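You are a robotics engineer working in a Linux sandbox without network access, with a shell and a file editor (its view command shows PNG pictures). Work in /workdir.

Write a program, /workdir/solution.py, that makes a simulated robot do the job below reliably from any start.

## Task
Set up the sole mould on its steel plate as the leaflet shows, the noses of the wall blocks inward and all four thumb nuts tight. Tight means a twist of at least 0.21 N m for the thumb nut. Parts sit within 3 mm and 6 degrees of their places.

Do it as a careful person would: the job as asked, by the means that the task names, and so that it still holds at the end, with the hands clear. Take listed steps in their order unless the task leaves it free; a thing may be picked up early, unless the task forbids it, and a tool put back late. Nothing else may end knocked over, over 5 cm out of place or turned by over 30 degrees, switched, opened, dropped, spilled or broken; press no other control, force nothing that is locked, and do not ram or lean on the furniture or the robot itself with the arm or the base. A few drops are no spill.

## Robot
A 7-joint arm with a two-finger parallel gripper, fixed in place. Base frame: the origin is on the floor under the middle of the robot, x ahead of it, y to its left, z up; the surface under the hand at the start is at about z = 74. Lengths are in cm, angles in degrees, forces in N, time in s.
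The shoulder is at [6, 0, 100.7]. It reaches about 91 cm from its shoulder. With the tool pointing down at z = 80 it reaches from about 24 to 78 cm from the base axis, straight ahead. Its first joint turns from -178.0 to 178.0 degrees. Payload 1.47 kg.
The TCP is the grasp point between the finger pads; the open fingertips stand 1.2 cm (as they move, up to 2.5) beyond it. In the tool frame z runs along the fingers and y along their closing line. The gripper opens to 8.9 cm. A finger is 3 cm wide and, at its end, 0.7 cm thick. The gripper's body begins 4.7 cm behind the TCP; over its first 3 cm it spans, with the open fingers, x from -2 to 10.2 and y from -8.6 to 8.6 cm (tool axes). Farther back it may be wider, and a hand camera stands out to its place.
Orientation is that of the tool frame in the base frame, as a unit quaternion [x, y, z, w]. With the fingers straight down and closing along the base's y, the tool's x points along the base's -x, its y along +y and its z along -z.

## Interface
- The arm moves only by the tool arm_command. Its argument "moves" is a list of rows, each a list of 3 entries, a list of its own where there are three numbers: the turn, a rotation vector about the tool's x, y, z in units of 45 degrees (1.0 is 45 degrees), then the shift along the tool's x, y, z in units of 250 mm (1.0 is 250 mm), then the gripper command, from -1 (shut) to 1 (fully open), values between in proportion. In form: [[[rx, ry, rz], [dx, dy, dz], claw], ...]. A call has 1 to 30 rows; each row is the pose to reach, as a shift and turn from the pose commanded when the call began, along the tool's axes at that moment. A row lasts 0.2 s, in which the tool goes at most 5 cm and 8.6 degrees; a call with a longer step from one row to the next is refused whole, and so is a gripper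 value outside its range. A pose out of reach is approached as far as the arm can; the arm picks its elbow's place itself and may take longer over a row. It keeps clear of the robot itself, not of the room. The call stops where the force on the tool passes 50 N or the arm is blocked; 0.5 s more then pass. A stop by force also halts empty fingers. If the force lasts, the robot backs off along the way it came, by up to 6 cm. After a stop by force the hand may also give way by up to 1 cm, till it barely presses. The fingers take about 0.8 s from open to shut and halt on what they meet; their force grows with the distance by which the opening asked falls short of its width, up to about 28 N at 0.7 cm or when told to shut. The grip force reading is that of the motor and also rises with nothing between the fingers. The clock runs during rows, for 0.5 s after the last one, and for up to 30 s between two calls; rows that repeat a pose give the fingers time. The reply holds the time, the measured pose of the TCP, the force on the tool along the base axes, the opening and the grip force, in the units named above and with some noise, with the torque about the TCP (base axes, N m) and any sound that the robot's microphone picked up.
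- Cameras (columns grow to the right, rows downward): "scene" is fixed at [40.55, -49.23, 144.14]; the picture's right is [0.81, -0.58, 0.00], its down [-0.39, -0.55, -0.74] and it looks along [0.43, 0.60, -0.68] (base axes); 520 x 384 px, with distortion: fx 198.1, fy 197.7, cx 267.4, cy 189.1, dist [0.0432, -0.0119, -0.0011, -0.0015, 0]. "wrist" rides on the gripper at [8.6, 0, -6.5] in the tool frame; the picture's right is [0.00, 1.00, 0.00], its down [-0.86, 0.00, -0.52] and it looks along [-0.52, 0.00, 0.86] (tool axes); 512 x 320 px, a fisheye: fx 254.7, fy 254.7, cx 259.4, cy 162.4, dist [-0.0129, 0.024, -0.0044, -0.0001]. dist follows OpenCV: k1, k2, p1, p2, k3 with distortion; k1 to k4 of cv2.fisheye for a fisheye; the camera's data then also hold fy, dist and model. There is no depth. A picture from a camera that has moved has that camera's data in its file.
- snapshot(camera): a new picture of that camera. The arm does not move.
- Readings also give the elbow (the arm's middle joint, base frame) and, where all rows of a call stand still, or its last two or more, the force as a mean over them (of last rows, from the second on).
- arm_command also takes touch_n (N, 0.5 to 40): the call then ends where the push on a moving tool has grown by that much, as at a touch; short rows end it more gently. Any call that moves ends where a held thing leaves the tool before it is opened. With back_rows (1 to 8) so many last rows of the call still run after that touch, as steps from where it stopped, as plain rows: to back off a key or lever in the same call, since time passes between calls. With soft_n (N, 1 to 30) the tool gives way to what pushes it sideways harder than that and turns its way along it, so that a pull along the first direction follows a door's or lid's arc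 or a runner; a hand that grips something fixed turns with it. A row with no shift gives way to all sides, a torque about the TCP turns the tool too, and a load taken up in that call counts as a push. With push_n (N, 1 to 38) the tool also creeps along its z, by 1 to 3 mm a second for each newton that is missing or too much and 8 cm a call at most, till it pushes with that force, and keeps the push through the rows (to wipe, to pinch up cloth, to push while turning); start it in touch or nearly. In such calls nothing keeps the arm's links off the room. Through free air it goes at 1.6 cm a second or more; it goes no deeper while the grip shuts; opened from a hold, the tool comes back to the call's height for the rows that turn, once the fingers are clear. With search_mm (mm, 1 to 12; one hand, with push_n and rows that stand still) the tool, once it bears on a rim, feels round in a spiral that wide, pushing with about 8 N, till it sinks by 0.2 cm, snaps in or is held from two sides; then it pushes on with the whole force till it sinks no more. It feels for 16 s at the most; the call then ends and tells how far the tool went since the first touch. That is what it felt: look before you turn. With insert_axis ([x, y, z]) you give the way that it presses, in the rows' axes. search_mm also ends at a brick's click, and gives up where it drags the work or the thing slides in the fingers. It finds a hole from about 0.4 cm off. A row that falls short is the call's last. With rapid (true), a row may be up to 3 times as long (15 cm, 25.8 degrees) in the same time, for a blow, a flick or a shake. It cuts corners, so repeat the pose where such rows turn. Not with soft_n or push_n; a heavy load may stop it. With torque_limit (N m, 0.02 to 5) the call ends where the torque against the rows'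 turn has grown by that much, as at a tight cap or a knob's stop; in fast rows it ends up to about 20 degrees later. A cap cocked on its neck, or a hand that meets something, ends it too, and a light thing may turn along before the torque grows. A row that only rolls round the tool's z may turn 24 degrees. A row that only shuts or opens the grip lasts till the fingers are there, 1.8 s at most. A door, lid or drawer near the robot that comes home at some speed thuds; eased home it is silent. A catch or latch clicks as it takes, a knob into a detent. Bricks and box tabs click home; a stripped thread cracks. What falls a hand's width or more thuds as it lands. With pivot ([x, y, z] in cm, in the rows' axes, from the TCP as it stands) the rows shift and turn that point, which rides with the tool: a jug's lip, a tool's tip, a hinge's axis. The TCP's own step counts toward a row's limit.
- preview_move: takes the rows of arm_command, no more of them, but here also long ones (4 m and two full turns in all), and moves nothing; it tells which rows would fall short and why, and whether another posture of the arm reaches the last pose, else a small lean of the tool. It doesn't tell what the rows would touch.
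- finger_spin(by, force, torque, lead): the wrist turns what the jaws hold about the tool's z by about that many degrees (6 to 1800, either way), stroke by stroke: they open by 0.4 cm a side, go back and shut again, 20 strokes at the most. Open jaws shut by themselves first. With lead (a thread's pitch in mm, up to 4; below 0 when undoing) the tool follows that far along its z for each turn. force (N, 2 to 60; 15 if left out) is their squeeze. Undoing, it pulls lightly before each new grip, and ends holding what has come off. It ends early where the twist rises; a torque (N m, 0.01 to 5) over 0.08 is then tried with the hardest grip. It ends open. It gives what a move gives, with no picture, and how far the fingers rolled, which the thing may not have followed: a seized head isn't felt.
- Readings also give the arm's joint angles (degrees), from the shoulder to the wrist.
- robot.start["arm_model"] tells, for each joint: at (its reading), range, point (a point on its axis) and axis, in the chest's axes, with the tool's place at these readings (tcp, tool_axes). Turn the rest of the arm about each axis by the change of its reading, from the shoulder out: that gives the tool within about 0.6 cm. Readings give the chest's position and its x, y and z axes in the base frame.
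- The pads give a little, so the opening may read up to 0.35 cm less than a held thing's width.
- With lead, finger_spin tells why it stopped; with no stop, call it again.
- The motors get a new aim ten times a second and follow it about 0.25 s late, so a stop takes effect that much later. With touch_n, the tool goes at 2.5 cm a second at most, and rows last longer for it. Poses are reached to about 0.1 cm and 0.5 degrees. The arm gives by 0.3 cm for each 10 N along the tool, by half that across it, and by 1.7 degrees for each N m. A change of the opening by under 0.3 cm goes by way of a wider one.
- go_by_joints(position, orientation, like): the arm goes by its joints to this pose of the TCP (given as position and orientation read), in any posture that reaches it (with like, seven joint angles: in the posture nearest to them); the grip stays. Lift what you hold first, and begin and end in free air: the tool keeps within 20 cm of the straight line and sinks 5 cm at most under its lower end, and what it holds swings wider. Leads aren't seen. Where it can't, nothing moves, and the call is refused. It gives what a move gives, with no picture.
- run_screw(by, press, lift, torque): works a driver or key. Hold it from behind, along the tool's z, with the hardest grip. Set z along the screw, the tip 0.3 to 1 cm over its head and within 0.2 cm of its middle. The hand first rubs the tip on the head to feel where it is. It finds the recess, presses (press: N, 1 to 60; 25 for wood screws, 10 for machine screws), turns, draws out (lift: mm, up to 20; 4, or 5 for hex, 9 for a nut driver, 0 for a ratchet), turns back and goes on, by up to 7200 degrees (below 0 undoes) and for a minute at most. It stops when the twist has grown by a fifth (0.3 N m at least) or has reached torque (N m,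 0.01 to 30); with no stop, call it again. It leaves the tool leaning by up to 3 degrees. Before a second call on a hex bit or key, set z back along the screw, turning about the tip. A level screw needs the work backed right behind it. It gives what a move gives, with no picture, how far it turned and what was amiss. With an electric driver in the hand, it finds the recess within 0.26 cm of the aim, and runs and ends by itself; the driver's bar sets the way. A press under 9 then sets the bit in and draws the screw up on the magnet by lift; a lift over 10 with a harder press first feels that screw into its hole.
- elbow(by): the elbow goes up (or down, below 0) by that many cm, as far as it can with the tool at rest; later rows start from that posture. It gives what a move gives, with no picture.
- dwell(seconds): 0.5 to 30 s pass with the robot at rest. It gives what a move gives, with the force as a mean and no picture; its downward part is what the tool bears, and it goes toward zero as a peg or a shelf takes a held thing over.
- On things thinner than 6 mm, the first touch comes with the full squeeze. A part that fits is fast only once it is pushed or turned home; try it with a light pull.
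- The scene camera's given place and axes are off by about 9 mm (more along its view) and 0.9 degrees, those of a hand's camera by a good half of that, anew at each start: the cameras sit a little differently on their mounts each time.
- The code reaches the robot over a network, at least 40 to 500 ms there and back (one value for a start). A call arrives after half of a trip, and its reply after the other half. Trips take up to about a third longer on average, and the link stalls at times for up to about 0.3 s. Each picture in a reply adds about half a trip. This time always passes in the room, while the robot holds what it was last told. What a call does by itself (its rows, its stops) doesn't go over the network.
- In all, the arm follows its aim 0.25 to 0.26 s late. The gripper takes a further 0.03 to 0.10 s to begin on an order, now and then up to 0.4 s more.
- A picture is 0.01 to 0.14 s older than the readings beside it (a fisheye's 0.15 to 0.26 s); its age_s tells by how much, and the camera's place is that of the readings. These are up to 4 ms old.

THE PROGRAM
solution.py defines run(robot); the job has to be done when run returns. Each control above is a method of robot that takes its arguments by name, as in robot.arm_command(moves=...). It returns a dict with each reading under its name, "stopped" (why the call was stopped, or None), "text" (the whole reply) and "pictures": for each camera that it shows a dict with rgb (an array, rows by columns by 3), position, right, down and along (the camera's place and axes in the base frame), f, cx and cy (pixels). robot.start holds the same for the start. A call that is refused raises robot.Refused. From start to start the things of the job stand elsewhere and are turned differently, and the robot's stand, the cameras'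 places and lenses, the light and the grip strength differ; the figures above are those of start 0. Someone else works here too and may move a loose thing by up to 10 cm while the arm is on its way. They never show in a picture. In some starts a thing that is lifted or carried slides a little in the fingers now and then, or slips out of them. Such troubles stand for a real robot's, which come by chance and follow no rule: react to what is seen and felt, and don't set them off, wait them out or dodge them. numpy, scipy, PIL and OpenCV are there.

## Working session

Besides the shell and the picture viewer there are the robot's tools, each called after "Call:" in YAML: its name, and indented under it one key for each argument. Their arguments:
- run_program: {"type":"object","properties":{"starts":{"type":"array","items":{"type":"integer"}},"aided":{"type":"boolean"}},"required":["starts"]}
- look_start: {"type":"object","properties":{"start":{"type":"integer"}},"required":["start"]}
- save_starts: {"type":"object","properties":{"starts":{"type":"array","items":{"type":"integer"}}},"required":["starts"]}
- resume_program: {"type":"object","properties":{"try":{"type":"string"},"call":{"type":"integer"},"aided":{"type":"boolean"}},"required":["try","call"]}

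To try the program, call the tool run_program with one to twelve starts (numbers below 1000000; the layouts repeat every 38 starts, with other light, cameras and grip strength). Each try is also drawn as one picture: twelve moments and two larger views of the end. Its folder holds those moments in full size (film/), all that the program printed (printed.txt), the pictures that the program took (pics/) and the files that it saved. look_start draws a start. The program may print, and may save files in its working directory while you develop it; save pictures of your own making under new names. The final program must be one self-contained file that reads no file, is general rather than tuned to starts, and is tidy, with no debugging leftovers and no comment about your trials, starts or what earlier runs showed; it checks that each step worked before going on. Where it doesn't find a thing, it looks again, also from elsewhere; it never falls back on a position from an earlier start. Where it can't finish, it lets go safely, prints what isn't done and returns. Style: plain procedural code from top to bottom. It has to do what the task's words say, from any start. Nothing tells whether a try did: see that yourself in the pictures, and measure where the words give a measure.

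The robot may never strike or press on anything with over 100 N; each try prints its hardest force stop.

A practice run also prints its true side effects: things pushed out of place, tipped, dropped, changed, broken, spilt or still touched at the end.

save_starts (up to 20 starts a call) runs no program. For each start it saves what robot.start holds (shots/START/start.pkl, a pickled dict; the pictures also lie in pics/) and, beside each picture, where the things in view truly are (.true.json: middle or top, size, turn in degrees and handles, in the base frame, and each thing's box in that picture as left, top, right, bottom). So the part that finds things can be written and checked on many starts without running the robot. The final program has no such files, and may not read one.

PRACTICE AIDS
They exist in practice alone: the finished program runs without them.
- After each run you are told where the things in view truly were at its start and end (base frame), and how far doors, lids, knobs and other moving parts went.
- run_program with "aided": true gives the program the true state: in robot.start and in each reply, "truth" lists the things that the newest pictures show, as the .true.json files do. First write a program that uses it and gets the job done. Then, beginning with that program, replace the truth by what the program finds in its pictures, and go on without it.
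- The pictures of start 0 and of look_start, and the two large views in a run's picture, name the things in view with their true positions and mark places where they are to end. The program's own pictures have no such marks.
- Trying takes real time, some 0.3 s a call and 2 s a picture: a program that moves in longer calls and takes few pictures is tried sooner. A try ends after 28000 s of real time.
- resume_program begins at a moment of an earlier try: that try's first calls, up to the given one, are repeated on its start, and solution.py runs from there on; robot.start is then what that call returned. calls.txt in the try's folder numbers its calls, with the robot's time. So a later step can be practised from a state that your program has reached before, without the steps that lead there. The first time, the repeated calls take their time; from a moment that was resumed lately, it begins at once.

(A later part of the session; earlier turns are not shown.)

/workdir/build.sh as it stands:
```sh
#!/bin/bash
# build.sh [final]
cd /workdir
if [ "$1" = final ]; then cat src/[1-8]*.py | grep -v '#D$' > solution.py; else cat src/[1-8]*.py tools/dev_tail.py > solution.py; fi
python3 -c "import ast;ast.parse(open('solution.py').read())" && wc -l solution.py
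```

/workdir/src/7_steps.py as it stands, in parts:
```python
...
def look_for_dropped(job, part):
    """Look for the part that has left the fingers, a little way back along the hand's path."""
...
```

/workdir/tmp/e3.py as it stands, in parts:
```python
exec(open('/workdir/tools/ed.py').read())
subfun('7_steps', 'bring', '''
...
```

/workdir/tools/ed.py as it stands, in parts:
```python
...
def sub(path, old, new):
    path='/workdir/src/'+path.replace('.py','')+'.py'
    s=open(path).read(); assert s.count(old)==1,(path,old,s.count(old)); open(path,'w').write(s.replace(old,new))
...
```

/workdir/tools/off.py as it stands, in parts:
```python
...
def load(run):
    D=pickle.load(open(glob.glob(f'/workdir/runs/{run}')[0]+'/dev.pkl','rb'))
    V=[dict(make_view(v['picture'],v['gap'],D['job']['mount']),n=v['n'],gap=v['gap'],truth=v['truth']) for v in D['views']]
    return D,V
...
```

```bash
cd /workdir && cat src/6_*.py src/7_*.py
```

```text
# ---------------------------------------------------------------- choosing a grasp

MOST_LEAN = 42
MOST_LEAN_TO_CAMERA = 34
# Holds for a nut that stands on its rim or lies on its head: x and z between the fingertips, lean and cost.
TURNING_HOLDS = [(-0.3, 1.1, 60, 4), (-0.5, 1.0, 78, 7), (-0.44, 1.2, 118, 15), (-0.94, 0.2, 138, 4), (-0.83, 0.88, 156, 11),
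                 (0, 1.05, 174, 9)]
ARM_GIVE = 0.03


def obstacles(job, without=None):
    """Points on the plate and on all known things but one."""
    top = np.mgrid[-17:17.1:0.5, -10:10.1:0.5, 0:1].reshape(3, -1).T
    return np.vstack([apply(job['plate'], np.vstack([top, PLATE['points']]))]
                     + [body_points(part) for part in known_things(job) if part is not without])


def stays_above(tool, gap, z):
    """Whether the fingertips stay just above this height, and the rest of the hand well above it."""
    lowest = [apply(tool, corners_of(low * [1, 0, 1] - high * [0, 1, 0], high))[:, 2].min() for low, high in hand_boxes(gap)]
    return lowest[0] > z + 0.1 and min(lowest[2:]) > z + 1.5


def between_tips(shape, x, y, yaw, lean, tips, short):
    """For a grip that leans about its closing line and falls short: the frame between the fingertips, the width
    gripped, and the angle at which the fingers meet the part's sides."""
    sine = np.sin(np.radians(lean))
    frame = pose(x, y, 0, yaw) @ twist([short * np.sign(lean) - 1.4 * sine, 0, tips + 1.5 * abs(sine), 0, lean, 0])
    local = apply(inv(frame), shape['points'])
    within = (np.abs(local[:, 0]) < 1.5) & (np.abs(local[:, 1]) < 3.9) & (local[:, 2] > 0)
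    if not within.any():
        return frame, 0, 90
    across, facing = local[within, 1], shape['outward'][within] @ frame[:2, 1]
    square = min(facing[across > across.max() - 0.1].max(), -facing[across < across.min() + 0.1].min())
    return frame @ pose(y=(across.min() + across.max()) / 2) @ DOWN, np.ptp(across), np.degrees(np.arccos(min(square, 1)))


def leeway(shape, shut, width):
    """The shifts, sideways and back, by which a hold may be moved and still grip the part's full width."""
    local = apply(inv(shut), shape['points'])
    sides = [local[np.abs(local[:, 1] - side * width / 2) < 0.05] for side in (1, -1)]
    return [(aside, back) for aside, back in product((0, 0.9, -0.9), (0, 0.3, 0.6, 0.9, 1.3))
            if aside == back == 0 or all(np.any((np.abs(side[:, 0] - aside) < 1.2) & (side[:, 2] < tip_length(width) - back - 0.3))
                                         for side in sides)]


@cache
def holds_of(name):
    """The ways to hold a part. With a direct one it can be put in its place; a skew one turns it as the fingers shut."""
    kind, holds = KINDS[name], []
    for grip, flip, lean, short, skew in product(kind['grips'], (0, 180), range(-30, 91, 6), (0, 1.2), (0, 18, -18)):
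        if (short or skew) and not (kind['period'] and 24 <= abs(lean) <= MOST_LEAN) or abs(lean) > MOST_LEAN and not kind['period']:
            continue
        direct = abs(lean) <= 12 and grip == kind['grips'][0] if kind['period'] else lean == 0
        tips = kind['tips'] if direct else min(kind['tips'], 0.4)
        (shut, width, wedge), (coming, wide, _), (leaving, _, _) = (
            between_tips(kind['shape'], *grip[:2], grip[2] + flip + turn, angle, tips, short)
            for turn, angle in [(0, lean), (skew, lean), (0, np.clip(lean, -MOST_LEAN, MOST_LEAN))])
        tcp = pose(z=-tip_length(width))
        if 1 < width and wide < 7.6 and (direct or wedge < 52) and stays_above(leaving @ tcp, width, 0):
            cost = abs(lean) / 4 if direct else abs(lean) / 15 + max(0, abs(lean) - MOST_LEAN) / 5 + wedge / 15
            cost += 1.5 * short + abs(skew) / 4 + 0.5 * norm(grip[:2]) * (not direct)
            holds.append(dict(hold=coming @ tcp, shut=shut @ tcp, width=width, wide=wide, direct=direct, cost=cost, lean=lean))
            holds[-1]['key'] = (grip, flip, lean, short, skew)  #D
    radius, height = kind['shape']['radius'], kind['shape']['height']
    frames = [(twist([x, 0, z, 0, lean, 0]), 2 * radius, cost) for x, z, lean, cost in TURNING_HOLDS if name == 'thumb nut']
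    frames += [(twist([0, 0.9, height / 2, 90, 0, 0]), height, 14)] * int(radius < 4)
    for (frame, width, cost), yaw, flip in product(frames, range(0, 360, 15), (0, 180)):
        hold = pose(yaw=yaw) @ frame @ DOWN @ pose(z=-tip_length(width), yaw=flip)
        holds.append(dict(hold=hold, shut=hold, width=width, wide=width, direct=False, cost=cost, lean=90))
        holds[-1]['key'] = (yaw, flip, cost)  #D
    return [dict(way, leeway=leeway(kind['shape'], way['shut'], way['width'])) for way in holds]


def strain(job, tool, limit):
    """A cost for the arm's posture at this tool pose and for its nearness to tall things; infinite out of reach."""
    if tool[2, 2] > -np.cos(np.radians(MOST_LEAN + 3)) or not LEAST_SPAN < span(tool) < limit + 0.001:
        return np.inf
    roll = abs(to_polar(tool)[3])
    if roll > 166 - 0.6 * tilt_of(tool) or wrist_bend(tool) < 13 + 0.25 * tilt_of(tool):
        return np.inf
    return (roll / 150) ** 4 + 0.3 * max(0, span(tool) - EASY_SPAN) + 3 * max(0, 3 - clearance(tool, 6, job['tall']))


def same_places(kind, place):
    """All poses that are this place for a part of this kind."""
    return [place @ pose(yaw=yaw) for yaw in range(0, 360, kind['period'] or 45)]


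def feasible_holds(job, part):
    """The holds that the arm can take on a part as it lies, with their costs so far; some take it as turned over."""
    upright, bench = part['pose'][2, 2] > 0.9999, bench_frame(job)[2, 3]
    poses = [part['pose']] + [turned_over(part)['pose']] * (part['name'] not in ONE_SIDED)
    holds = []
    for lying, way in product(poses, holds_of(part['name'])):
        tool = lying @ way['hold']
        cost = way['cost'] + strain(job, tool, FULL_SPAN - 0.1) + 10 * abs(tool[2, 1])
        if cost == np.inf:
            continue
        cost += sum(8 * ramp(abs(tool[:3, 1] @ tried[:3, 1]), 0.7, 1) + tool[:3, 0] @ tried[:3, 0] for tried in part['failed'])
        for aside, back in way['leeway'][:1 if upright else None]:
            shift = pose(aside, 0, -back)
            if stays_above(tool @ shift, way['width'], bench):
                holds.append(dict(way, lying=lying, hold=way['hold'] @ shift, shut=way['shut'] @ shift,
                                  direct=way['direct'] and upright, cost=cost + 5 * abs(aside) + 4 * back))
    return holds


def plan_grasps(job, part, place):
    """Ways to grip a part, each with a cost. Those with a target take it to its place, the others only set it aside."""
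    around = obstacles(job, part)
    around = around[norm(around[:, :2] - part['pose'][:2, 3], axis=1) < 20]
    around = around[around[:, 2] > body_points(part)[:, 2].min() - 1]
    plans = []
    for way in feasible_holds(job, part):
        hold, wide = way['hold'], way['wide']
        room, spare = max((min(0.5, clearance(way['lying'] @ hold, wide + spare, around)), spare) for spare in (1.8, 1.4, 1.0))
        cost = way['cost'] + 30 * (0.5 - room) + 2 * (1.8 - spare)
        plan = dict(way, part=part, opening=min(FULL_GAP, wide + spare), target=None, cost=cost + 12)
        for target in same_places(KINDS[part['name']], place) if way['direct'] else []:
            tool = leaned_into_reach(target @ hold, target[:3, 3], FULL_SPAN)
            total = cost + strain(job, tool, FULL_SPAN) + 2 * norm(untwist(inv(tool) @ target @ hold)[3:])
            total -= 2 * min(6, max(0, radius_of(target[:3, 3]) - 70.5) * 2.2)
            if total < plan['cost']:
                plan.update(target=target, cost=total)
        plans.append(plan)
    return plans


def free_spot(job, part, hold, place):
    """A pose on the bench, in easy reach, to which this hold can bring a part and from which it can be fitted."""
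    kind, frame = KINDS[part['name']], bench_frame(job)
    around = KDTree(np.vstack([obstacles(job, part), job['tall']])[:, :2])
    fitting = [way['hold'] for way in holds_of(part['name']) if way['direct'] and way['lean'] == 0][:2]
    fitting = [other for other in fitting
               if any(abs(to_polar(target @ other)[3]) < 160 for target in same_places(kind, place))]
    rim = kind['shape']['points'][::7]
    spots = [frame @ pose(x, y) for x in np.arange(-50, 50.1, 2.5) for y in np.arange(-30, 15.1, 2.5)]
    spots = [spot for spot in spots if 42 < radius_of(spot[:3, 3]) < 67
             and cv2.pointPolygonTest(job['ground'], spot[:2, 3].tolist(), True) > 2]
    room = min(kind['shape']['radius'], 6) + 4
    spots.sort(key=lambda spot: 8 * max(0, room - around.query(spot[:2, 3])[0]) + norm((spot - part['pose'])[:2, 3]))
    poses = [spot @ pose(yaw=yaw) for spot in spots[:40] for yaw in range(0, 360, 15)]
    return min(poses, key=lambda spot: strain(job, spot @ hold, EASY_SPAN)
               + min(strain(job, spot @ other, EASY_SPAN) for other in fitting)
               + abs(to_polar(spot @ hold)[4]) / 15 + 3 * max(0, 3.5 - around.query(apply(spot, rim)[:, :2])[0].min())
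               + norm((spot - part['pose'])[:2, 3]) / 15)


# ---------------------------------------------------------------- picking up and setting down

def measure(job, part, slack):
    """Fit a lying part anew in a fresh picture; tells whether it lies as was thought."""
    kind, view, starts = KINDS[part['name']], look(job), [part['pose']]
    if part['name'] == 'thumb nut' and part['pose'][2, 2] > 0.9999:
        starts.append(turned_over(part)['pose'])
    fits = [fit([view], kind['shape'], start, [slack, slack, 0, 0, 0, 8 * slack * bool(kind['period'])],
                pose(*start[:3, 3]), (6, 4, 3, 2, 1.5)) for start in starts]
    placed, support = fits[0]
    print('   measure', untwist(inv(part['pose']) @ placed)[[0, 1, 5]].round(2), [round(float(f[1]), 2) for f in fits], DEV['n'], true_offset(part['name'], placed))  #D
    if support < max(0.45, fits[-1][1] - 0.1):
        return len(part['failed']) >= 2
    part['pose'] = placed
    return True


def backed_off(tool, distance):
    """The tool pose moved as nearly upward as the way between its fingers allows."""
    way = np.array([0, 0, 1]) - tool[2, 1] * tool[:3, 1]
    return raised(pose(*distance * way / norm(way)) @ tool, 0)


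def pick_up(job, plan):
    """Grip a part as planned; tells whether it is held."""
    part = plan['part']
    kind = KINDS[part['name']]
    part['pose'], job['opening'] = plan['lying'], plan['opening']
    go(job, backed_off(part['pose'] @ plan['hold'], 10))
    if not measure(job, part, 0.6):
        return False
    above = np.ptp(body_points(part)[:, 2]) + 1.0
    straight(job, backed_off(part['pose'] @ plan['hold'], above), step=2.5)
    if not measure(job, part, 0.3):
        return False
    goal = part['pose'] @ plan['hold']
    settle(job, backed_off(goal, above), 0.12)
    straight(job, goal, step=0.5, touch_n=5)
    print('   at grasp', untwist(inv(goal) @ job['tool']).round(2), job['reading']['stopped'])  #D
    there = job['tool'][2, 3] < goal[2, 3] + 0.3 if job['reading']['stopped'] else settle(job, goal, 0.1)
    if not there or not max(1, plan['width'] - (0.7 if plan['direct'] else 1.3)) < set_opening(job, 0)['finger_gap'] < plan['wide'] + 0.6:
        print('   NO GRIP', there, job['reading']['finger_gap'], round(plan['width'], 2))  #D
        set_opening(job, plan['opening'])
        straight(job, backed_off(job['tool'], above))
        return False
    held = inv(job['tool']) @ goal @ inv(plan['shut'])
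    held[1, 3] = inv(plan['shut'])[1, 3]
    view = look(job)
    seen, support = fit([view], kind['shape'], view['tool'] @ held, [0.2, 0.2, 0, 0, 0, 3 * bool(kind['period'])])
    job['held'] = inv(view['tool']) @ seen
    print('   held', untwist(job['held'] @ plan['shut']).round(2), round(support, 2), DEV['n'], job['reading']['finger_gap'], round(plan['width'], 2), true_offset(part['name'], seen, view['tool']))  #D
    return True


def measure_held(job, part):
    """See whether the held part has slid or swung in the fingers; tells whether it can still be put in its place."""
    shape, view = SHAPES[part['name']], look(job)
    _, support = fit([view], shape, view['tool'] @ job['held'], [0.02, 0, 0, 0, 0, 0], view['tool'], (1.5,))
    fits = [fit([view], shape, view['tool'] @ twist([0, 0, z, 0, pitch, 0]) @ job['held'], [0.02, 0.02, 0.3, 0.3, 3, 0.5],
                view['tool'], (6, 4, 3, 2, 1.5))
            for z, pitch in [(0, 0), (0.4, 0), (0.8, 0), (0, 10), (0, -10)]]
    slid, better = max(fits, key=lambda result: result[1])
    change = untwist(inv(view['tool']) @ slid @ inv(job['held']))
    print('   hold', round(support, 2), change[[2, 4]].round(2), round(better, 2), DEV['n'], job['reading']['finger_gap'], true_offset(part['name'], view['tool'] @ job['held'], view['tool']))  #D
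    if better > support + 0.2 and (abs(change[2]) > 0.17 or abs(change[4]) > 4):
        job['held'] = inv(view['tool']) @ slid
        return better > 0.55 and abs(change[4]) < 6
    return support > 0.3 or better > 0.4


def tool_for(job, part, target):
    """The tool pose that puts the held part at the target; for spinning a nut the arm needs some bend to spare."""
    limit = FULL_SPAN - 0.4 if part['name'] == 'thumb nut' else FULL_SPAN + 0.2
    return leaned_into_reach(target @ inv(job['held']), target[:3, 3], limit)


def height_over(job, target):
    return (job['tool'] @ job['held'])[2, 3] - target[2, 3]


def carry(job, part, target):
    """Bring the held part to a pose in free air: just over the parts on the bench, and over the studs near the plate."""
    def lift(tool):
        points = apply(tool @ job['held'], SHAPES[part['name']]['points'][::9])
        return max(0, job['plate'][2, 3] + np.interp(beside_plate(job, points).min(), (4, 10), (6.2, 3)) - points[:, 2].min())

    go(job, tool_for(job, part, target), lift)


def let_go(job, width):
    job['held'] = None
    set_opening(job, min(FULL_GAP, width + 1.0))
    straight(job, raised(job['tool'], 7), step=2.5)


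def set_aside(job, part, place):
    """Set the held part down in easy reach, as nearly upright as this hold lets it lie."""
    fingers = job['held'][2, :3]
    axis = np.cross(fingers, [0, 0, -1])
    axis /= norm(axis) + 1e-9
    lean = 0 if abs(job['held'][1, 2]) > 0.7 else MOST_LEAN if job['held'][0, 2] > 0 else MOST_LEAN_TO_CAMERA
    tip = max(0, np.degrees(np.arccos(-fingers[2].clip(-1, 1))) - lean)
    turned = twist([0, 0, 0, *axis * (tip if tip < 109 else 180)])
    tipped = pose(z=-body_points(dict(part, pose=turned))[:, 2].min()) @ turned
    resting = free_spot(job, part, tipped @ inv(job['held']), place) @ tipped
    carry(job, part, pose(z=3.5) @ resting)
    measure_held(job, part)
    settle(job, tool_for(job, part, pose(z=3) @ resting), 0.15)
    straight(job, tool_for(job, part, pose(z=-0.6) @ resting), step=0.4, touch_n=4)
    print('   set down', untwist(inv(resting) @ job['tool'] @ job['held']).round(2), round(tip), to_polar(job['tool']).round(), DEV['n'])  #D
    if height_over(job, resting) > 1 and not job['reading']['stopped']:
        raise GiveUp(f"the arm cannot set the {part['name']} down")
    part.update(pose=resting @ inv(tipped), failed=[])
    let_go(job, job['reading']['finger_gap'] + 0.4)
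    if tip > 10:
        find_again(job, part)


def lower_into(job, part, target):
    """Lower the held part onto its pins or stud, feeling for them if need be; tells whether it is down."""
    kind = KINDS[part['name']]
    entry, rest = kind['entry'], kind.get('rests_at', 0)
    carry(job, part, pose(z=entry + 1.2) @ target)
    for _ in range(3):
        if not measure_held(job, part):
            return False
        settle(job, tool_for(job, part, pose(z=entry + 0.2) @ target))
        print('   hover', untwist(inv(target) @ job['tool'] @ job['held']).round(2))  #D
        straight(job, tool_for(job, part, pose(z=rest - 0.3) @ target), step=0.2, soft_n=1.5, touch_n=5 if rest else 12)
        print('   down', untwist(inv(target) @ job['tool'] @ job['held']).round(2), job['reading']['wrist_force'], DEV['n'])  #D
        if height_over(job, target) > rest + 0.25:
            push = command(job, [job['tool']] * 3, push_n=8 if rest else 12, search_mm=4)['wrist_force'][2]
            print('   search', untwist(inv(target) @ job['tool'] @ job['held']).round(2), job['reading']['wrist_force'], DEV['n'], (job['reading']['stopped'] or '')[:120])  #D
            if push > 3:
                straight(job, pose(z=ARM_GIVE * (push - 2)) @ job['tool'])
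        if height_over(job, target) < rest + 0.25:
            return True
        straight(job, raised(job['tool'], entry + 1.2 - height_over(job, target)), step=0.5)
    return False


# ---------------------------------------------------------------- the job

# Twists for the nuts in N m: the one that ends the spin, one that will do for fingers that slip, and a last try for more.
NUT_TORQUE, LEAST_TORQUE, EXTRA_TORQUE = 0.30, 0.25, 0.36
PITCH = 0.125


def spin(job, by, **options):
    """Turn the nut between the fingers along its thread; gives how far that takes it down, and whether it is tight."""
    reply = note(job, job['robot'].finger_spin(by=by, lead=10 * PITCH * float(np.sign(by)), **options))
    job['opening'] = reply['finger_gap']
    print('   spin', DEV['n'], reply['finger_gap'], extra(reply))  #D
    return PITCH * np.copysign(reply['fingers rolled'], by) / 360, 'twist' in (reply['stopped'] or '')


def tighten(job, target):
    """Spin the held nut down its stud, backing off if it binds early; tells whether it got tight."""
    height = min(KINDS['thumb nut']['rests_at'], height_over(job, target))
    held, job['held'] = job['held'], None
    for _ in range(8):
        sunk, tight = spin(job, 1800, torque=NUT_TORQUE if height > -0.25 else LEAST_TORQUE)
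        height -= sunk
        print('   spun', untwist(inv(target) @ job['tool'] @ held).round(2), round(height, 2))  #D
        if job['opening'] < 1.5:
            return False
        if tight and height < 0.3:
            spin(job, 40, torque=EXTRA_TORQUE)
            return True
        if tight:
            height -= spin(job, -540)[0]
        straight(job, pose(z=target[2, 3] + max(0, height) - (job['tool'] @ held)[2, 3]) @ job['tool'])
    raise GiveUp('a thumb nut turns on its stud but does not get tight')


def is_at(name, seen, place):
    """Whether a part of this name, seen at this pose, sits in this place."""
    turns = [norm(untwist(inv(target) @ seen)[3:]) for target in same_places(KINDS[name], place)]
    shift = seen[:3, 3] - place[:3, 3]
    return norm(shift[:2]) < 0.3 and abs(shift[2]) < 0.3 and (min(turns) if KINDS[name]['period'] else tilt_of(seen)) < 6


def is_on_stud(part, place):
    return part['name'] == 'thumb nut' and part['pose'][2, 2] > 0.98 and norm((part['pose'] - place)[:2, 3]) < 0.7


def sits_right(job, name, target):
    """Whether a part of this name shows at its place, at the first look or from the sides."""
    kind, views = KINDS[name], []
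    for roll in (None, 60, -60):
        views.append(look(job) if roll is None else look_at(job, target[:3, 3], 22, roll, 10))
        seen, support = fit(views, kind['shape'], target, [0.2, 0.2, 0.2, 3, 3, 2 * bool(kind['period'])], top_only=True)
        print('   placed', untwist(inv(target) @ seen).round(2), round(support, 2), DEV['n'], true_offset(name, target))  #D
        if support > 0.55 and is_at(name, seen, target):
            return True
    return False


def bring(job, plan, place):
    """Pick a part up and put it in its place, or set it aside for a better grip. A nut on its stud is not lifted."""
    part, target = plan['part'], plan['target']
    on_stud = is_on_stud(part, place)
    if not pick_up(job, plan):
        part['failed'].append(part['pose'] @ plan['hold'])
        find_again(job, part)
    elif on_stud or target is not None and lower_into(job, part, target):
        job['fast'] = part['name'] != 'thumb nut' or tighten(job, place)
        part['pose'] = place if on_stud else target
        let_go(job, plan['width'])
        if not job['fast'] or not sits_right(job, part['name'], part['pose']):
            find_again(job, part)
    else:
        set_aside(job, part, place)


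def look_for_dropped(job, part):
    """Look for the part that has left the fingers, a little way back along the hand's path."""
    lost = (job['tool'] @ job['held'])[:3, 3]
    print('   SLIPPED', apply(inv(job['plate']), lost).round(1), DEV['n'], job['reading']['stopped'])  #D
    back = part['pose'][:3, 3] - lost
    part['pose'] = pose(*lost + back * 6 / max(6, norm(back)))
    let_go(job, job['reading']['finger_gap'])
    find_again(job, part)


def fit_part(job, name, place):
    """Get a part of this name into its place, however often that takes; gives the part."""
    shifts, job['fast'] = [8, -8], name != 'thumb nut'
    for _ in range(21):
        parts = [part for part in job['loose'] if part['name'] == name]
        for part in parts:
            if job['fast'] and is_at(name, part['pose'], place):
                return part
            if is_on_stud(part, place):
                part['pose'] = pose(z=(part['pose'] - place)[2, 3]) @ place
        in_the_way = [part for part in parts if beside_plate(job, part['pose'][:3, 3]) < 1]
        plans = [plan for part in in_the_way or parts for plan in plan_grasps(job, part, place)]
        if shifts and (is_missing(job, name) or not plans):
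            search_bench(job, name, shifts.pop())
            continue
        if not plans:
            raise GiveUp(f'the {name} cannot be gripped where it lies' if parts else f'no {name} was found')
        plan = min(plans, key=lambda plan: plan['cost'] + norm((plan['part']['pose'] - place)[:2, 3]) / 30)
        print(name, plan['part']['pose'][:3, 3].round(1), 'r', radius_of(plan['part']['pose'][:3, 3]).round(1), 'tilt', round(tilt_of(plan['part']['pose'])), plan['key'], round(plan['cost'], 1), 'direct' if plan['target'] is not None else 'fetch', DEV['n'])  #D
        try:
            bring(job, plan, place)
        except Slipped:
            look_for_dropped(job, plan['part'])
    raise GiveUp(f'the {name} does not go into its place')


def withdraw(job):
    """Put down whatever is still held, and raise the hand clear."""
    if job['held'] is not None:
        job['held'] = None
        straight(job, pose(z=BENCH_Z - job['tool'][2, 3]) @ job['tool'], step=0.5, touch_n=4)
        let_go(job, job['reading']['finger_gap'])
    straight(job, raised(job['tool'], empty_hand_lift(job['tool']) + 5), step=3)


def run(robot):
    job = dict(robot=robot, mount=np.eye(4), opening=FULL_GAP, inner=np.inf, held=None, loose=[], placed=[], rests=[],
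               tall=np.zeros((0, 3)))
    job['to do'] = [(name, place) for name, kind in KINDS.items() for place in kind['places']]
    DEV['J'] = job  #D
    note(job, robot.start)
    try:
        map_bench(job)
        while job['to do']:
            name, place = job['to do'][0]
            checkpoint(job)  #D
            part = fit_part(job, name, job['plate'] @ place)
            job['loose'] = [other for other in job['loose'] if other is not part]
            job['placed'].append(part)
            job['to do'].pop(0)
        print('The mould is set up and its four thumb nuts are tight.')
    except Exception as trouble:
        traceback.print_exc(file=sys.stdout)  #D
        print(f'Stopped: {trouble}. Not fitted: {", ".join(name for name, _ in job["to do"])}.')
    withdraw(job)
```

```bash
cd /workdir && cat tools/dev_tail.py && ls runs | tr '\n' ' '
```

```text
import pickle, time, os, sys, traceback
np.set_printoptions(suppress=True, linewidth=200)
DEV = dict(views=[], truth={}, n=0, points={})
class Spy:
    def __init__(s, r): s.r = r; s.start = r.start; s.Refused = r.Refused; s.keep(r.start)
    def keep(s, reply):
        for t in reply.get('truth') or []:
            DEV['truth'][(t['name'], tuple(t['centre']))] = t
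        if reply.get('truth'): DEV['last'] = reply['truth']
    def __getattr__(s, name):
        def call(**kw):
            reply = getattr(s.r, name)(**kw); DEV['n'] += 1; s.keep(reply)
            DEV.setdefault('log', []).append((DEV['n'], name, {k: v for k, v in kw.items() if k != 'moves'}, len(kw.get('moves', [])), {k: v for k, v in reply.items() if k not in ('pictures', 'truth')}))
            if reply.get('stopped') and not ('as much as was asked' in reply['stopped'] or 'search_mm' in kw or name == 'finger_spin'): print('  #%d STOP' % DEV['n'], name, reply['stopped'][:200])
            if 'out of reach' in reply['text']: print('  #%d' % DEV['n'], extra(reply)[:170])
            if 'sound' in reply['text'] or 'heard' in reply['text']: print('  #%d' % DEV['n'], extra(reply)[:170])
            return reply
        return call
def extra(reply): return ' / '.join(l for l in reply['text'].split('\n') if not l.startswith(('t:', 'position', 'orientation', 'wrist_force', 'torque:', 'finger_gap', 'grasp_force', 'joint', 'elbow', 'chest')))
def plain(job): return pickle.loads(pickle.dumps({k: v for k, v in job.items() if k not in ('robot', 'reading')}))
def checkpoint(job): DEV['points'][DEV['n']] = plain(job)
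def dump():
    DEV['job'] = plain(DEV.pop('J')); pickle.dump(DEV, open('dev.pkl', 'wb'))
_look = look
def look(job):
    v = _look(job)
    DEV['views'].append(dict(n=DEV['n'], picture=v['lens'], gap=job['reading']['finger_gap'], mount=job['mount'], joints=job['reading']['joint angles'], truth=DEV.get('last'), held=job.get('held')))
    return v
_run = run
def run(robot):
    t = time.time()
    so = sys.stdout; sys.stdout = open('log.txt', 'w', buffering=1)
    try: _run(Spy(robot))
    except Exception as e:
        traceback.print_exc(file=sys.stdout); print('EXC', repr(e)[:200], file=so)
    finally: sys.stdout = so; dump(); print(open('log.txt').read().strip().split('\n')[-1][:200]); print('real %.0f s, cpu %.0f s, %d calls' % (time.time() - t, time.process_time(), DEV['n']))
def true_offset(name, placed, axes=None):
    c = apply(placed, [0, 0, KINDS[name]['shape']['height'] / 2])
    ts = [t for t in DEV.get('last') or [] if t['name'] == name]
    if not ts: return ''
    t = min(ts, key=lambda t: norm(t['centre'] - c)); d = np.array(t['centre']) - c
    if norm(d) > 12: return ''
    per = KINDS[name]['period'] or 1
    return 'TRUE %s yaw %.0f tilt %s' % ((d @ (placed if axes is None else axes)[:3, :3]).round(1), (t.get('yaw', 0) - yaw_of(placed) + 45) % 90 - 45 if per > 1 else 0, t.get('tilt'))
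_checkpoint = checkpoint
def checkpoint(job):
    _checkpoint(job)
    if len(job['to do']) <= DEV.get('leave', 0): raise SystemError('dev stop')
002_start1 003_start3 004_start3 005_start3 006_start3 007_start3 008_start12 008_start16 008_start2 008_start5 009_start12 010_start12 011_start12 012_start16 012_start2 012_start5 013_start2 014_start12 014_start5 015_start0 015_start1 015_start12 015_start13 015_start14 015_start16 015_start2 015_start3 015_start4 015_start5 015_start6 015_start7 016_start12 016_start16 016_start5 016_start8 016_start9 017_start40 017_start41 017_start45 017_start48 017_start49 018_start49 019_start48 020_start39 020_start42 020_start46 020_start51 021_start44 021_start47 021_start52 021_start53 021_start55 022_start77 022_start79 022_start81 022_start83 023_start76 023_start78 023_start80 023_start82 024_start76 024_start80 024_start85 025_start119 025_start43 025_start5 026_start157 026_start195 026_start233 027_start157 027_start233 027_start90 # notes (dev only)
```

```bash
cd /workdir && for d in runs/*/; do if [ -f $d/log.txt ]; then n=$(grep -c SLIPPED $d/log.txt); f=$(grep -c FOUND $d/log.txt); c=$(grep -c 'set up and' $d/log.txt); echo "$d slips=$n found=$f done=$c lines=$(wc -l < $d/log.txt)"; fi; done; ls runs/023_start76; cat runs/023_start76/printed.txt | tail -20
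```

```text
runs/012_start16/ slips=0 found=0 done=0 lines=203
runs/012_start2/ slips=0 found=0 done=0 lines=58
runs/012_start5/ slips=0 found=0 done=0 lines=54
runs/013_start2/ slips=0 found=0 done=0 lines=8
runs/014_start12/ slips=1 found=0 done=0 lines=88
runs/014_start5/ slips=1 found=0 done=0 lines=88
runs/015_start0/ slips=0 found=0 done=0 lines=191
runs/015_start1/ slips=0 found=0 done=0 lines=195
runs/015_start12/ slips=3 found=0 done=0 lines=232
runs/015_start13/ slips=0 found=0 done=0 lines=209
runs/015_start14/ slips=0 found=0 done=0 lines=193
runs/015_start16/ slips=0 found=0 done=0 lines=240
runs/015_start2/ slips=0 found=0 done=0 lines=215
runs/015_start3/ slips=0 found=0 done=0 lines=191
runs/015_start4/ slips=0 found=0 done=0 lines=200
runs/015_start5/ slips=3 found=0 done=0 lines=268
runs/015_start6/ slips=0 found=0 done=0 lines=207
runs/015_start7/ slips=1 found=0 done=0 lines=208
runs/016_start12/ slips=3 found=0 done=0 lines=404
runs/016_start16/ slips=0 found=0 done=1 lines=209
runs/016_start5/ slips=0 found=0 done=1 lines=208
runs/016_start8/ slips=0 found=0 done=1 lines=203
runs/016_start9/ slips=0 found=0 done=1 lines=190
runs/017_start40/ slips=2 found=0 done=0 lines=216
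runs/017_start41/ slips=6 found=0 done=0 lines=302
runs/017_start45/ slips=2 found=0 done=0 lines=120
runs/017_start48/ slips=4 found=0 done=0 lines=177
runs/017_start49/ slips=6 found=0 done=0 lines=271
runs/018_start49/ slips=0 found=2 done=0 lines=55
runs/019_start48/ slips=0 found=0 done=0 lines=55
runs/020_start39/ slips=18 found=21 done=0 lines=532
runs/020_start42/ slips=14 found=25 done=0 lines=507
runs/020_start46/ slips=15 found=21 done=0 lines=495
runs/020_start51/ slips=4 found=27 done=0 lines=490
runs/021_start44/ slips=19 found=28 done=0 lines=628
runs/021_start47/ slips=8 found=7 done=0 lines=294
runs/021_start52/ slips=7 found=27 done=0 lines=550
runs/021_start53/ slips=18 found=15 done=0 lines=436
runs/021_start55/ slips=11 found=23 done=0 lines=577
runs/022_start77/ slips=5 found=10 done=1 lines=382
runs/022_start79/ slips=5 found=8 done=1 lines=322
runs/022_start81/ slips=5 found=8 done=1 lines=376
runs/022_start83/ slips=5 found=15 done=0 lines=413
runs/023_start76/ slips=1 found=1 done=1 lines=219
runs/023_start78/ slips=0 found=2 done=1 lines=246
runs/023_start80/ slips=1 found=1 done=1 lines=233
runs/023_start82/ slips=0 found=1 done=1 lines=232
runs/024_start76/ slips=1 found=2 done=1 lines=133
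runs/024_start80/ slips=0 found=0 done=1 lines=114
runs/024_start85/ slips=0 found=0 done=1 lines=110
runs/025_start119/ slips=0 found=0 done=0 lines=52
runs/025_start43/ slips=20 found=20 done=0 lines=397
runs/025_start5/ slips=8 found=16 done=0 lines=483
runs/026_start157/ slips=20 found=20 done=0 lines=400
runs/026_start195/ slips=0 found=0 done=1 lines=63
runs/026_start233/ slips=20 found=20 done=0 lines=397
runs/027_start157/ slips=5 found=8 done=0 lines=170
runs/027_start233/ slips=0 found=3 done=1 lines=94
runs/027_start90/ slips=0 found=2 done=1 lines=79
calls.txt
dev.pkl
film
film.png
log.txt
pics
printed.txt
solution.py
twist done
real 2388 s, cpu 164 s, 622 calls
```

```bash
cd /workdir && cat > tmp/platemove.py <<'E'
import pickle, glob, numpy as np, re
for f in sorted(glob.glob('runs/01[567]*/dev.pkl')+glob.glob('runs/02[234]*/dev.pkl')):
    try: D = pickle.load(open(f,'rb'))
    except Exception as e: print(f, e); continue
    ks = [k for k in D['truth'] if 'plate' in k[0]]
    if not ks: print(f, 'no truth'); continue
    c = np.array([k[1] for k in ks])
    # things that moved without being held
    first = {}
    moved = []
    prev = None
    for v in D['views']:
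        if not v['truth']: continue
        for t in v['truth']:
            first.setdefault(t['name'], []).append((v['n'], np.array(t['centre'])))
    others = {n: np.ptp(np.array([c for _, c in l]), axis=0).round(1).tolist() for n, l in first.items() if not any(w in n for w in ('block','pad','nut','cover','sole'))}
    print(f.split('/')[1], others)
    del D
E
python3 tmp/platemove.py
```

```text
015_start0 {'mould plate': [0.0, 0.0, 0.0]}
015_start1 {'mould plate': [0.0, 0.0, 0.0]}
015_start13 {'mould plate': [0.0, 0.0, 0.0]}
015_start14 {'mould plate': [0.0, 0.0, 0.0]}
015_start2 {'mould plate': [0.0, 0.0, 0.0]}
015_start3 {'mould plate': [0.0, 0.0, 0.0]}
015_start4 {'mould plate': [0.0, 0.0, 0.0]}
015_start6 {'mould plate': [0.0, 0.0, 0.0]}
015_start7 {'mould plate': [0.0, 0.0, 0.0]}
016_start12 {'mould plate': [0.0, 0.0, 0.0]}
016_start16 {'mould plate': [0.0, 0.0, 0.0], 'calculator': [0.0, 0.0, 0.0], 'parts bin': [0.0, 0.0, 0.0], 'leaflet': [0.0, 0.0, 0.0]}
016_start5 {'mould plate': [0.0, 0.0, 0.0]}
016_start8 {'mould plate': [0.0, 0.0, 0.0]}
016_start9 {'mould plate': [0.0, 0.0, 0.0]}
017_start40 {'mould plate': [0.0, 0.0, 0.0]}
017_start41 {'mould plate': [0.0, 0.0, 0.0]}
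017_start45 {'mould plate': [0.0, 0.0, 0.0]}
017_start48 {'mould plate': [0.0, 0.0, 0.0]}
017_start49 {'mould plate': [0.0, 0.0, 0.0]}
022_start77 {'mould plate': [0.0, 0.0, 0.0]}
022_start79 {'mould plate': [0.0, 0.0, 0.0]}
022_start81 {'mould plate': [0.0, 0.0, 0.0]}
022_start83 {'mould plate': [0.0, 0.0, 0.0]}
023_start76 {'mould plate': [0.0, 0.0, 0.0], 'leaflet': [0.0, 0.0, 0.0], 'parts bin': [0.0, 0.0, 0.0], 'calculator': [0.0, 0.0, 0.0]}
023_start78 {'mould plate': [0.0, 0.0, 0.0]}
023_start80 {'mould plate': [0.0, 0.0, 0.0]}
023_start82 {'mould plate': [0.0, 0.0, 0.0]}
024_start76 {'mould plate': [0.0, 0.0, 0.0], 'leaflet': [0.0, 0.0, 0.0], 'parts bin': [0.0, 0.0, 0.0], 'calculator': [0.0, 0.0, 0.0]}
024_start80 {'mould plate': [0.0, 0.0, 0.0]}
024_start85 {'mould plate': [0.0, 0.0, 0.0]}
```

```bash
cd /workdir && grep -n -B6 -A3 FOUND runs/023_start78/log.txt runs/023_start82/log.txt | cut -c1-200
```

```text
runs/023_start78/log.txt-22-   untwine [  32.   48.   20.   61.  -15.   74. -102.] [  43.   48.    0.   61.    0.   73. -109.] [  43.   46.    0.   61.   -0.   73. -108.] 75
runs/023_start78/log.txt-23-   FIND arch pad [([56.5, 45.4, 74.0], 0.87, 0.86)]
runs/023_start78/log.txt-24-   FIND arch pad [([56.5, 45.4, 74.0], 0.88, 0.7)]
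runs/023_start78/log.txt-25-   untwine [ 59.  51. -35.  60.  27.  76.  97.] [ 40.  51.   0.  60.   0.  73. 109.] [ 39.  46.   3.  61.  -3.  73. 110.] 84
runs/023_start78/log.txt-26-   FIND arch pad [([56.4, 45.4, 74.0], 0.88, 0.72)]
runs/023_start78/log.txt-27-   ANYHOW arch pad [ 56.4  45.4  74.1  -0.1  -0.1 -42.5] tilt 0 0.61 0.77 10
runs/023_start78/log.txt:28:   FOUND arch pad [56.4 45.4 74.7] tilt 0 0.72 86 TRUE [0. 0. 0.] yaw -1 tilt 0
runs/023_start78/log.txt-29-arch pad [56.4 45.4 74. ] r 67.9 tilt 0 ((0, 0, 0), 0, 0, 0, 0) 12.0 direct 86
runs/023_start78/log.txt-30-   measure [ 0.05 -0.   -1.1 ] [0.96] 90 TRUE [-0.  0.  0.] yaw -0 tilt 0
runs/023_start78/log.txt-31-   measure [-0.05  0.04  0.87] [0.81] 92 TRUE [ 0. -0.  0.] yaw -1 tilt 0
--
runs/023_start78/log.txt-59-   FIND toe pad [([46.6, 13.2, 74.0], 0.81, 0.84)]
runs/023_start78/log.txt-60-   untwine [  68.   -7.  -46.  134.   -6.   51. -102.] [  22.   -7.    0.  134.    0.   51. -106.] [  22.   -5.    0.  134.    0.   51. -106.] 153
runs/023_start78/log.txt-61-   FIND toe pad [([46.6, 13.3, 74.0], 0.79, 0.81)]
runs/023_start78/log.txt-62-   FIND toe pad [([46.7, 13.2, 74.0], 0.81, 0.7)]
runs/023_start78/log.txt-63-   FIND toe pad [([46.7, 13.3, 74.0], 0.79, 0.74)]
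runs/023_start78/log.txt-64-   ANYHOW toe pad [46.7 13.2 74.1 -0.5  0.5 72. ] tilt 1 0.76 0.75 8
runs/023_start78/log.txt:65:   FOUND toe pad [46.7 13.3 75.4] tilt 0 0.74 163 TRUE [-0.1  0.   0. ] yaw -0 tilt 0
runs/023_start78/log.txt-66-toe pad [46.7 13.3 74. ] r 42.8 tilt 0 ((1.5, 0, 90), 0, 0, 0, 0) 8.5 direct 163
runs/023_start78/log.txt-67-   measure [-0.09 -0.05 -0.05] [0.69] 167 TRUE [0.  0.1 0. ] yaw -0 tilt 0
runs/023_start78/log.txt-68-   measure [ 0.03 -0.   -0.45] [0.67] 169 TRUE [-0.   0.1  0. ] yaw 0 tilt 0
--
runs/023_start82/log.txt-11-   measure [0.04 0.32 1.85] [0.06] 49 TRUE [-4.9  2.9 -0.1] yaw -2 tilt 0
runs/023_start82/log.txt-12-   FIND sole bed [([41.2, 14.9, 74.0], 0.8, 0.95)]
runs/023_start82/log.txt-13-   FIND sole bed [([41.1, 14.9, 74.0], 0.78, 0.74)]
runs/023_start82/log.txt-14-   FIND sole bed [([41.2, 14.9, 74.0], 0.73, 0.86)]
runs/023_start82/log.txt-15-   FIND sole bed [([41.2, 14.9, 74.0], 0.67, 0.89)]
runs/023_start82/log.txt-16-   ANYHOW sole bed [ 41.2  14.9  75.4  65.1 167.8   0.5] tilt 0 0.77 0.89 6
runs/023_start82/log.txt:17:   FOUND sole bed [41.2 14.9 74.7] tilt 0 0.89 63 TRUE [-0.1  0.1 -0.1] yaw -1 tilt 0
runs/023_start82/log.txt-18-sole bed [41.2 14.9 74. ] r 38.2 tilt 0 ((-2.7, 0, 0), 0, 0, 0, 0) 0.1 direct 63
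runs/023_start82/log.txt-19-   measure [ 0.01  0.03 -0.08] [0.9] 67 TRUE [-0.1  0.  -0.1] yaw -1 tilt 0
runs/023_start82/log.txt-20-   measure [-0.07  0.01 -0.07] [0.82] 69 TRUE [-0.   0.  -0.1] yaw -0 tilt 0
```

```bash
cd /workdir && cp -r src src_027 && cat > tmp/e.py <<'E'
exec(open('tools/ed.py').read())
sub('src/7_steps.py', """        except Slipped:
            look_for_dropped(job, plan['part'])
""", """        except Slipped:
            plan['part']['failed'].append(plan['lying'] @ plan['hold'])
            look_for_dropped(job, plan['part'])
""")
E
cat tools/ed.py; python3 tmp/e.py; ./build.sh final; awk 'length>120{print FILENAME":"FNR": "length}' solution.py | wc -l;  awk 'length>120{print FNR": "$0}' solution.py; python3 -m pyflakes solution.py 2>&1 | head
```

```text
import re
def sub(path, old, new):
    path='/workdir/src/'+path.replace('.py','')+'.py'
    s=open(path).read(); assert s.count(old)==1,(path,old,s.count(old)); open(path,'w').write(s.replace(old,new))
def subfun(path, name, new):
    path='/workdir/src/'+path.replace('.py','')+'.py'
    s=open(path).read()
    m=re.search(r'^def %s\(.*?(?=^\n\n(?:def |@|# ---)|^\n\n\Z|\Z)'%name, s, re.S|re.M); assert m,name
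    open(path,'w').write(s[:m.start()]+new.lstrip('\n')+s[m.end():])
1424 solution.py
38
183: # period: the turn after which a part looks the same (0: round). lies_at: the heights over the bench at which it is sought.
199:                                       [ring(-8.8, 0, 0.46), ring(8.8, 0, 0.46), rounded(0, 6.6, 0.49, 0.47)], bevel=0.08),
200:                           shade='steel', period=180, lies_at=[1.0, 0], grips=[(0, 0, 0), (4, 0, 0), (-4, 0, 0)], tips=0.2,
202:     'thumb nut': dict(shape=solid([(ring(0, 0, 1.35, 36), 0.45, 1.5)], [ring(0, 0, 0.42)], feet=[ring(0, 0, 0.8)], bevel=0.06),
203:                       hue=42, period=0, grips=[(0, 0, yaw) for yaw in range(0, 180, 15)], tips=0.42, entry=1.2, rests_at=0.7,
401:         return np.maximum(tinted, 0.9 * ramp(value, 180, 205) * ramp(saturation, 0.5, 0.4)) if kind['period'] == 0 else tinted
465:     """Poses and scores at which a kind's top shows best, standing on the xy plane of frame within half of its origin."""
521:     """Count copies of each pose; all but the first are shifted at random, and swung so that their ends move by about swing."""
543:     """A view as layers: edge directions, likeness to a kind (halved on known things of its colour), and what is clear."""
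567:         return match_poses(views, layers, shape, poses) * outside_of(others, poses[:, :3, :3] @ middle + poses[:, :3, 3])
570:                       for guess, _ in guess_upright([view], kind, pose(*spot) @ pose(z=z), half, 2 + 2 * len(kind['places']))])
653:     plane = least_squares(lambda p: p[0] + high[:, ::2] @ p[1:] - high[:, 1], [np.median(high[:, 1]), 0, 0], loss='cauchy')
818:                                                 orientation=Rotation.from_matrix(job['tool'][:3, :3]).as_quat().tolist()))
857:     """A tool pose, leaned outward as near to lean as suits the arm, from which the camera has the target in its middle."""
862:     return min(tools, key=lambda tool: max(0, span(tool) - EASY_SPAN, LEAST_SPAN + 5 - span(tool), 18 - wrist_bend(tool),
899:     """Find the plate, calibrate the camera's mount on all that is seen, and measure the plate; gives views and features."""
906:                  [(0, 31, 26), (-60, 0, 28), (-130, 0, 26), (-90, 25, 30), (0, 0, 24), (90, 25, 30), (130, 0, 26), (60, 0, 28)]]
969:     """The part of this name, if any, within half of a point, seen from these sides or till it shows well enough upright."""
985:     """Look for a part round where it was, then closely at how it lies; one that is not there is struck from the list."""
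990:     new = new and find_near(job, name, middle_of(new), 3, 19 + SHAPES[name]['radius'] / 2, [(-110, 0), (0, 0), (110, 0)], 1)
1009:         found = [part for part in found if cv2.pointPolygonTest(job['ground'], part['pose'][:2, 3].tolist(), True) > -10]
1020: TURNING_HOLDS = [(-0.3, 1.1, 60, 4), (-0.5, 1.0, 78, 7), (-0.44, 1.2, 118, 15), (-0.94, 0.2, 138, 4), (-0.83, 0.88, 156, 11),
1034:     lowest = [apply(tool, corners_of(low * [1, 0, 1] - high * [0, 1, 0], high))[:, 2].min() for low, high in hand_boxes(gap)]
1049:     return frame @ pose(y=(across.min() + across.max()) / 2) @ DOWN, np.ptp(across), np.degrees(np.arccos(min(square, 1)))
1057:             if aside == back == 0 or all(np.any((np.abs(side[:, 0] - aside) < 1.2) & (side[:, 2] < tip_length(width) - back - 0.3))
1063:     """The ways to hold a part. With a direct one it can be put in its place; a skew one turns it as the fingers shut."""
1066:         if (short or skew) and not (kind['period'] and 24 <= abs(lean) <= MOST_LEAN) or abs(lean) > MOST_LEAN and not kind['period']:
1077:             holds.append(dict(hold=coming @ tcp, shut=shut @ tcp, width=width, wide=wide, direct=direct, cost=cost, lean=lean))
1079:     frames = [(twist([x, 0, z, 0, lean, 0]), 2 * radius, cost) for x, z, lean, cost in TURNING_HOLDS if name == 'thumb nut']
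1112:         cost += sum(8 * ramp(abs(tool[:3, 1] @ tried[:3, 1]), 0.7, 1) + tool[:3, 0] @ tried[:3, 0] for tried in part['failed'])
1129:         room, spare = max((min(0.5, clearance(way['lying'] @ hold, wide + spare, around)), spare) for spare in (1.8, 1.4, 1.0))
1200:     if not there or not max(1, plan['width'] - (0.7 if plan['direct'] else 1.3)) < set_opening(job, 0)['finger_gap'] < plan['wide'] + 0.6:
1216:     fits = [fit([view], shape, view['tool'] @ twist([0, 0, z, 0, pitch, 0]) @ job['held'], [0.02, 0.02, 0.3, 0.3, 3, 0.5],
1238:     """Bring the held part to a pose in free air: just over the parts on the bench, and over the studs near the plate."""
1241:         return max(0, job['plate'][2, 3] + np.interp(beside_plate(job, points).min(), (4, 10), (6.2, 3)) - points[:, 2].min())
1296: # Twists for the nuts in N m: the one that ends the spin, one that will do for fingers that slip, and a last try for more.
1330:     return norm(shift[:2]) < 0.3 and abs(shift[2]) < 0.3 and (min(turns) if KINDS[name]['period'] else tilt_of(seen)) < 6
1342:         seen, support = fit(views, kind['shape'], target, [0.2, 0.2, 0.2, 3, 3, 2 * bool(kind['period'])], top_only=True)
python3.13: No module named pyflakesTraceback (most recent call last):
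  File "/workdir/tmp/e.py", line 2, in <module>
    sub('src/7_steps.py', """        except Slipped:
    ~~~^^^^^^^^^^^^^^^^^^^^^^^^^^^^^^^^^^^^^^^^^^^^^
                look_for_dropped(job, plan['part'])
                ^^^^^^^^^^^^^^^^^^^^^^^^^^^^^^^^^^^
    ...<2 lines>...
                look_for_dropped(job, plan['part'])
                ^^^^^^^^^^^^^^^^^^^^^^^^^^^^^^^^^^^
    """)
    ^^^^
  File "<string>", line 4, in sub
FileNotFoundError: [Errno 2] No such file or directory: '/workdir/src/src/7_steps.py'
```

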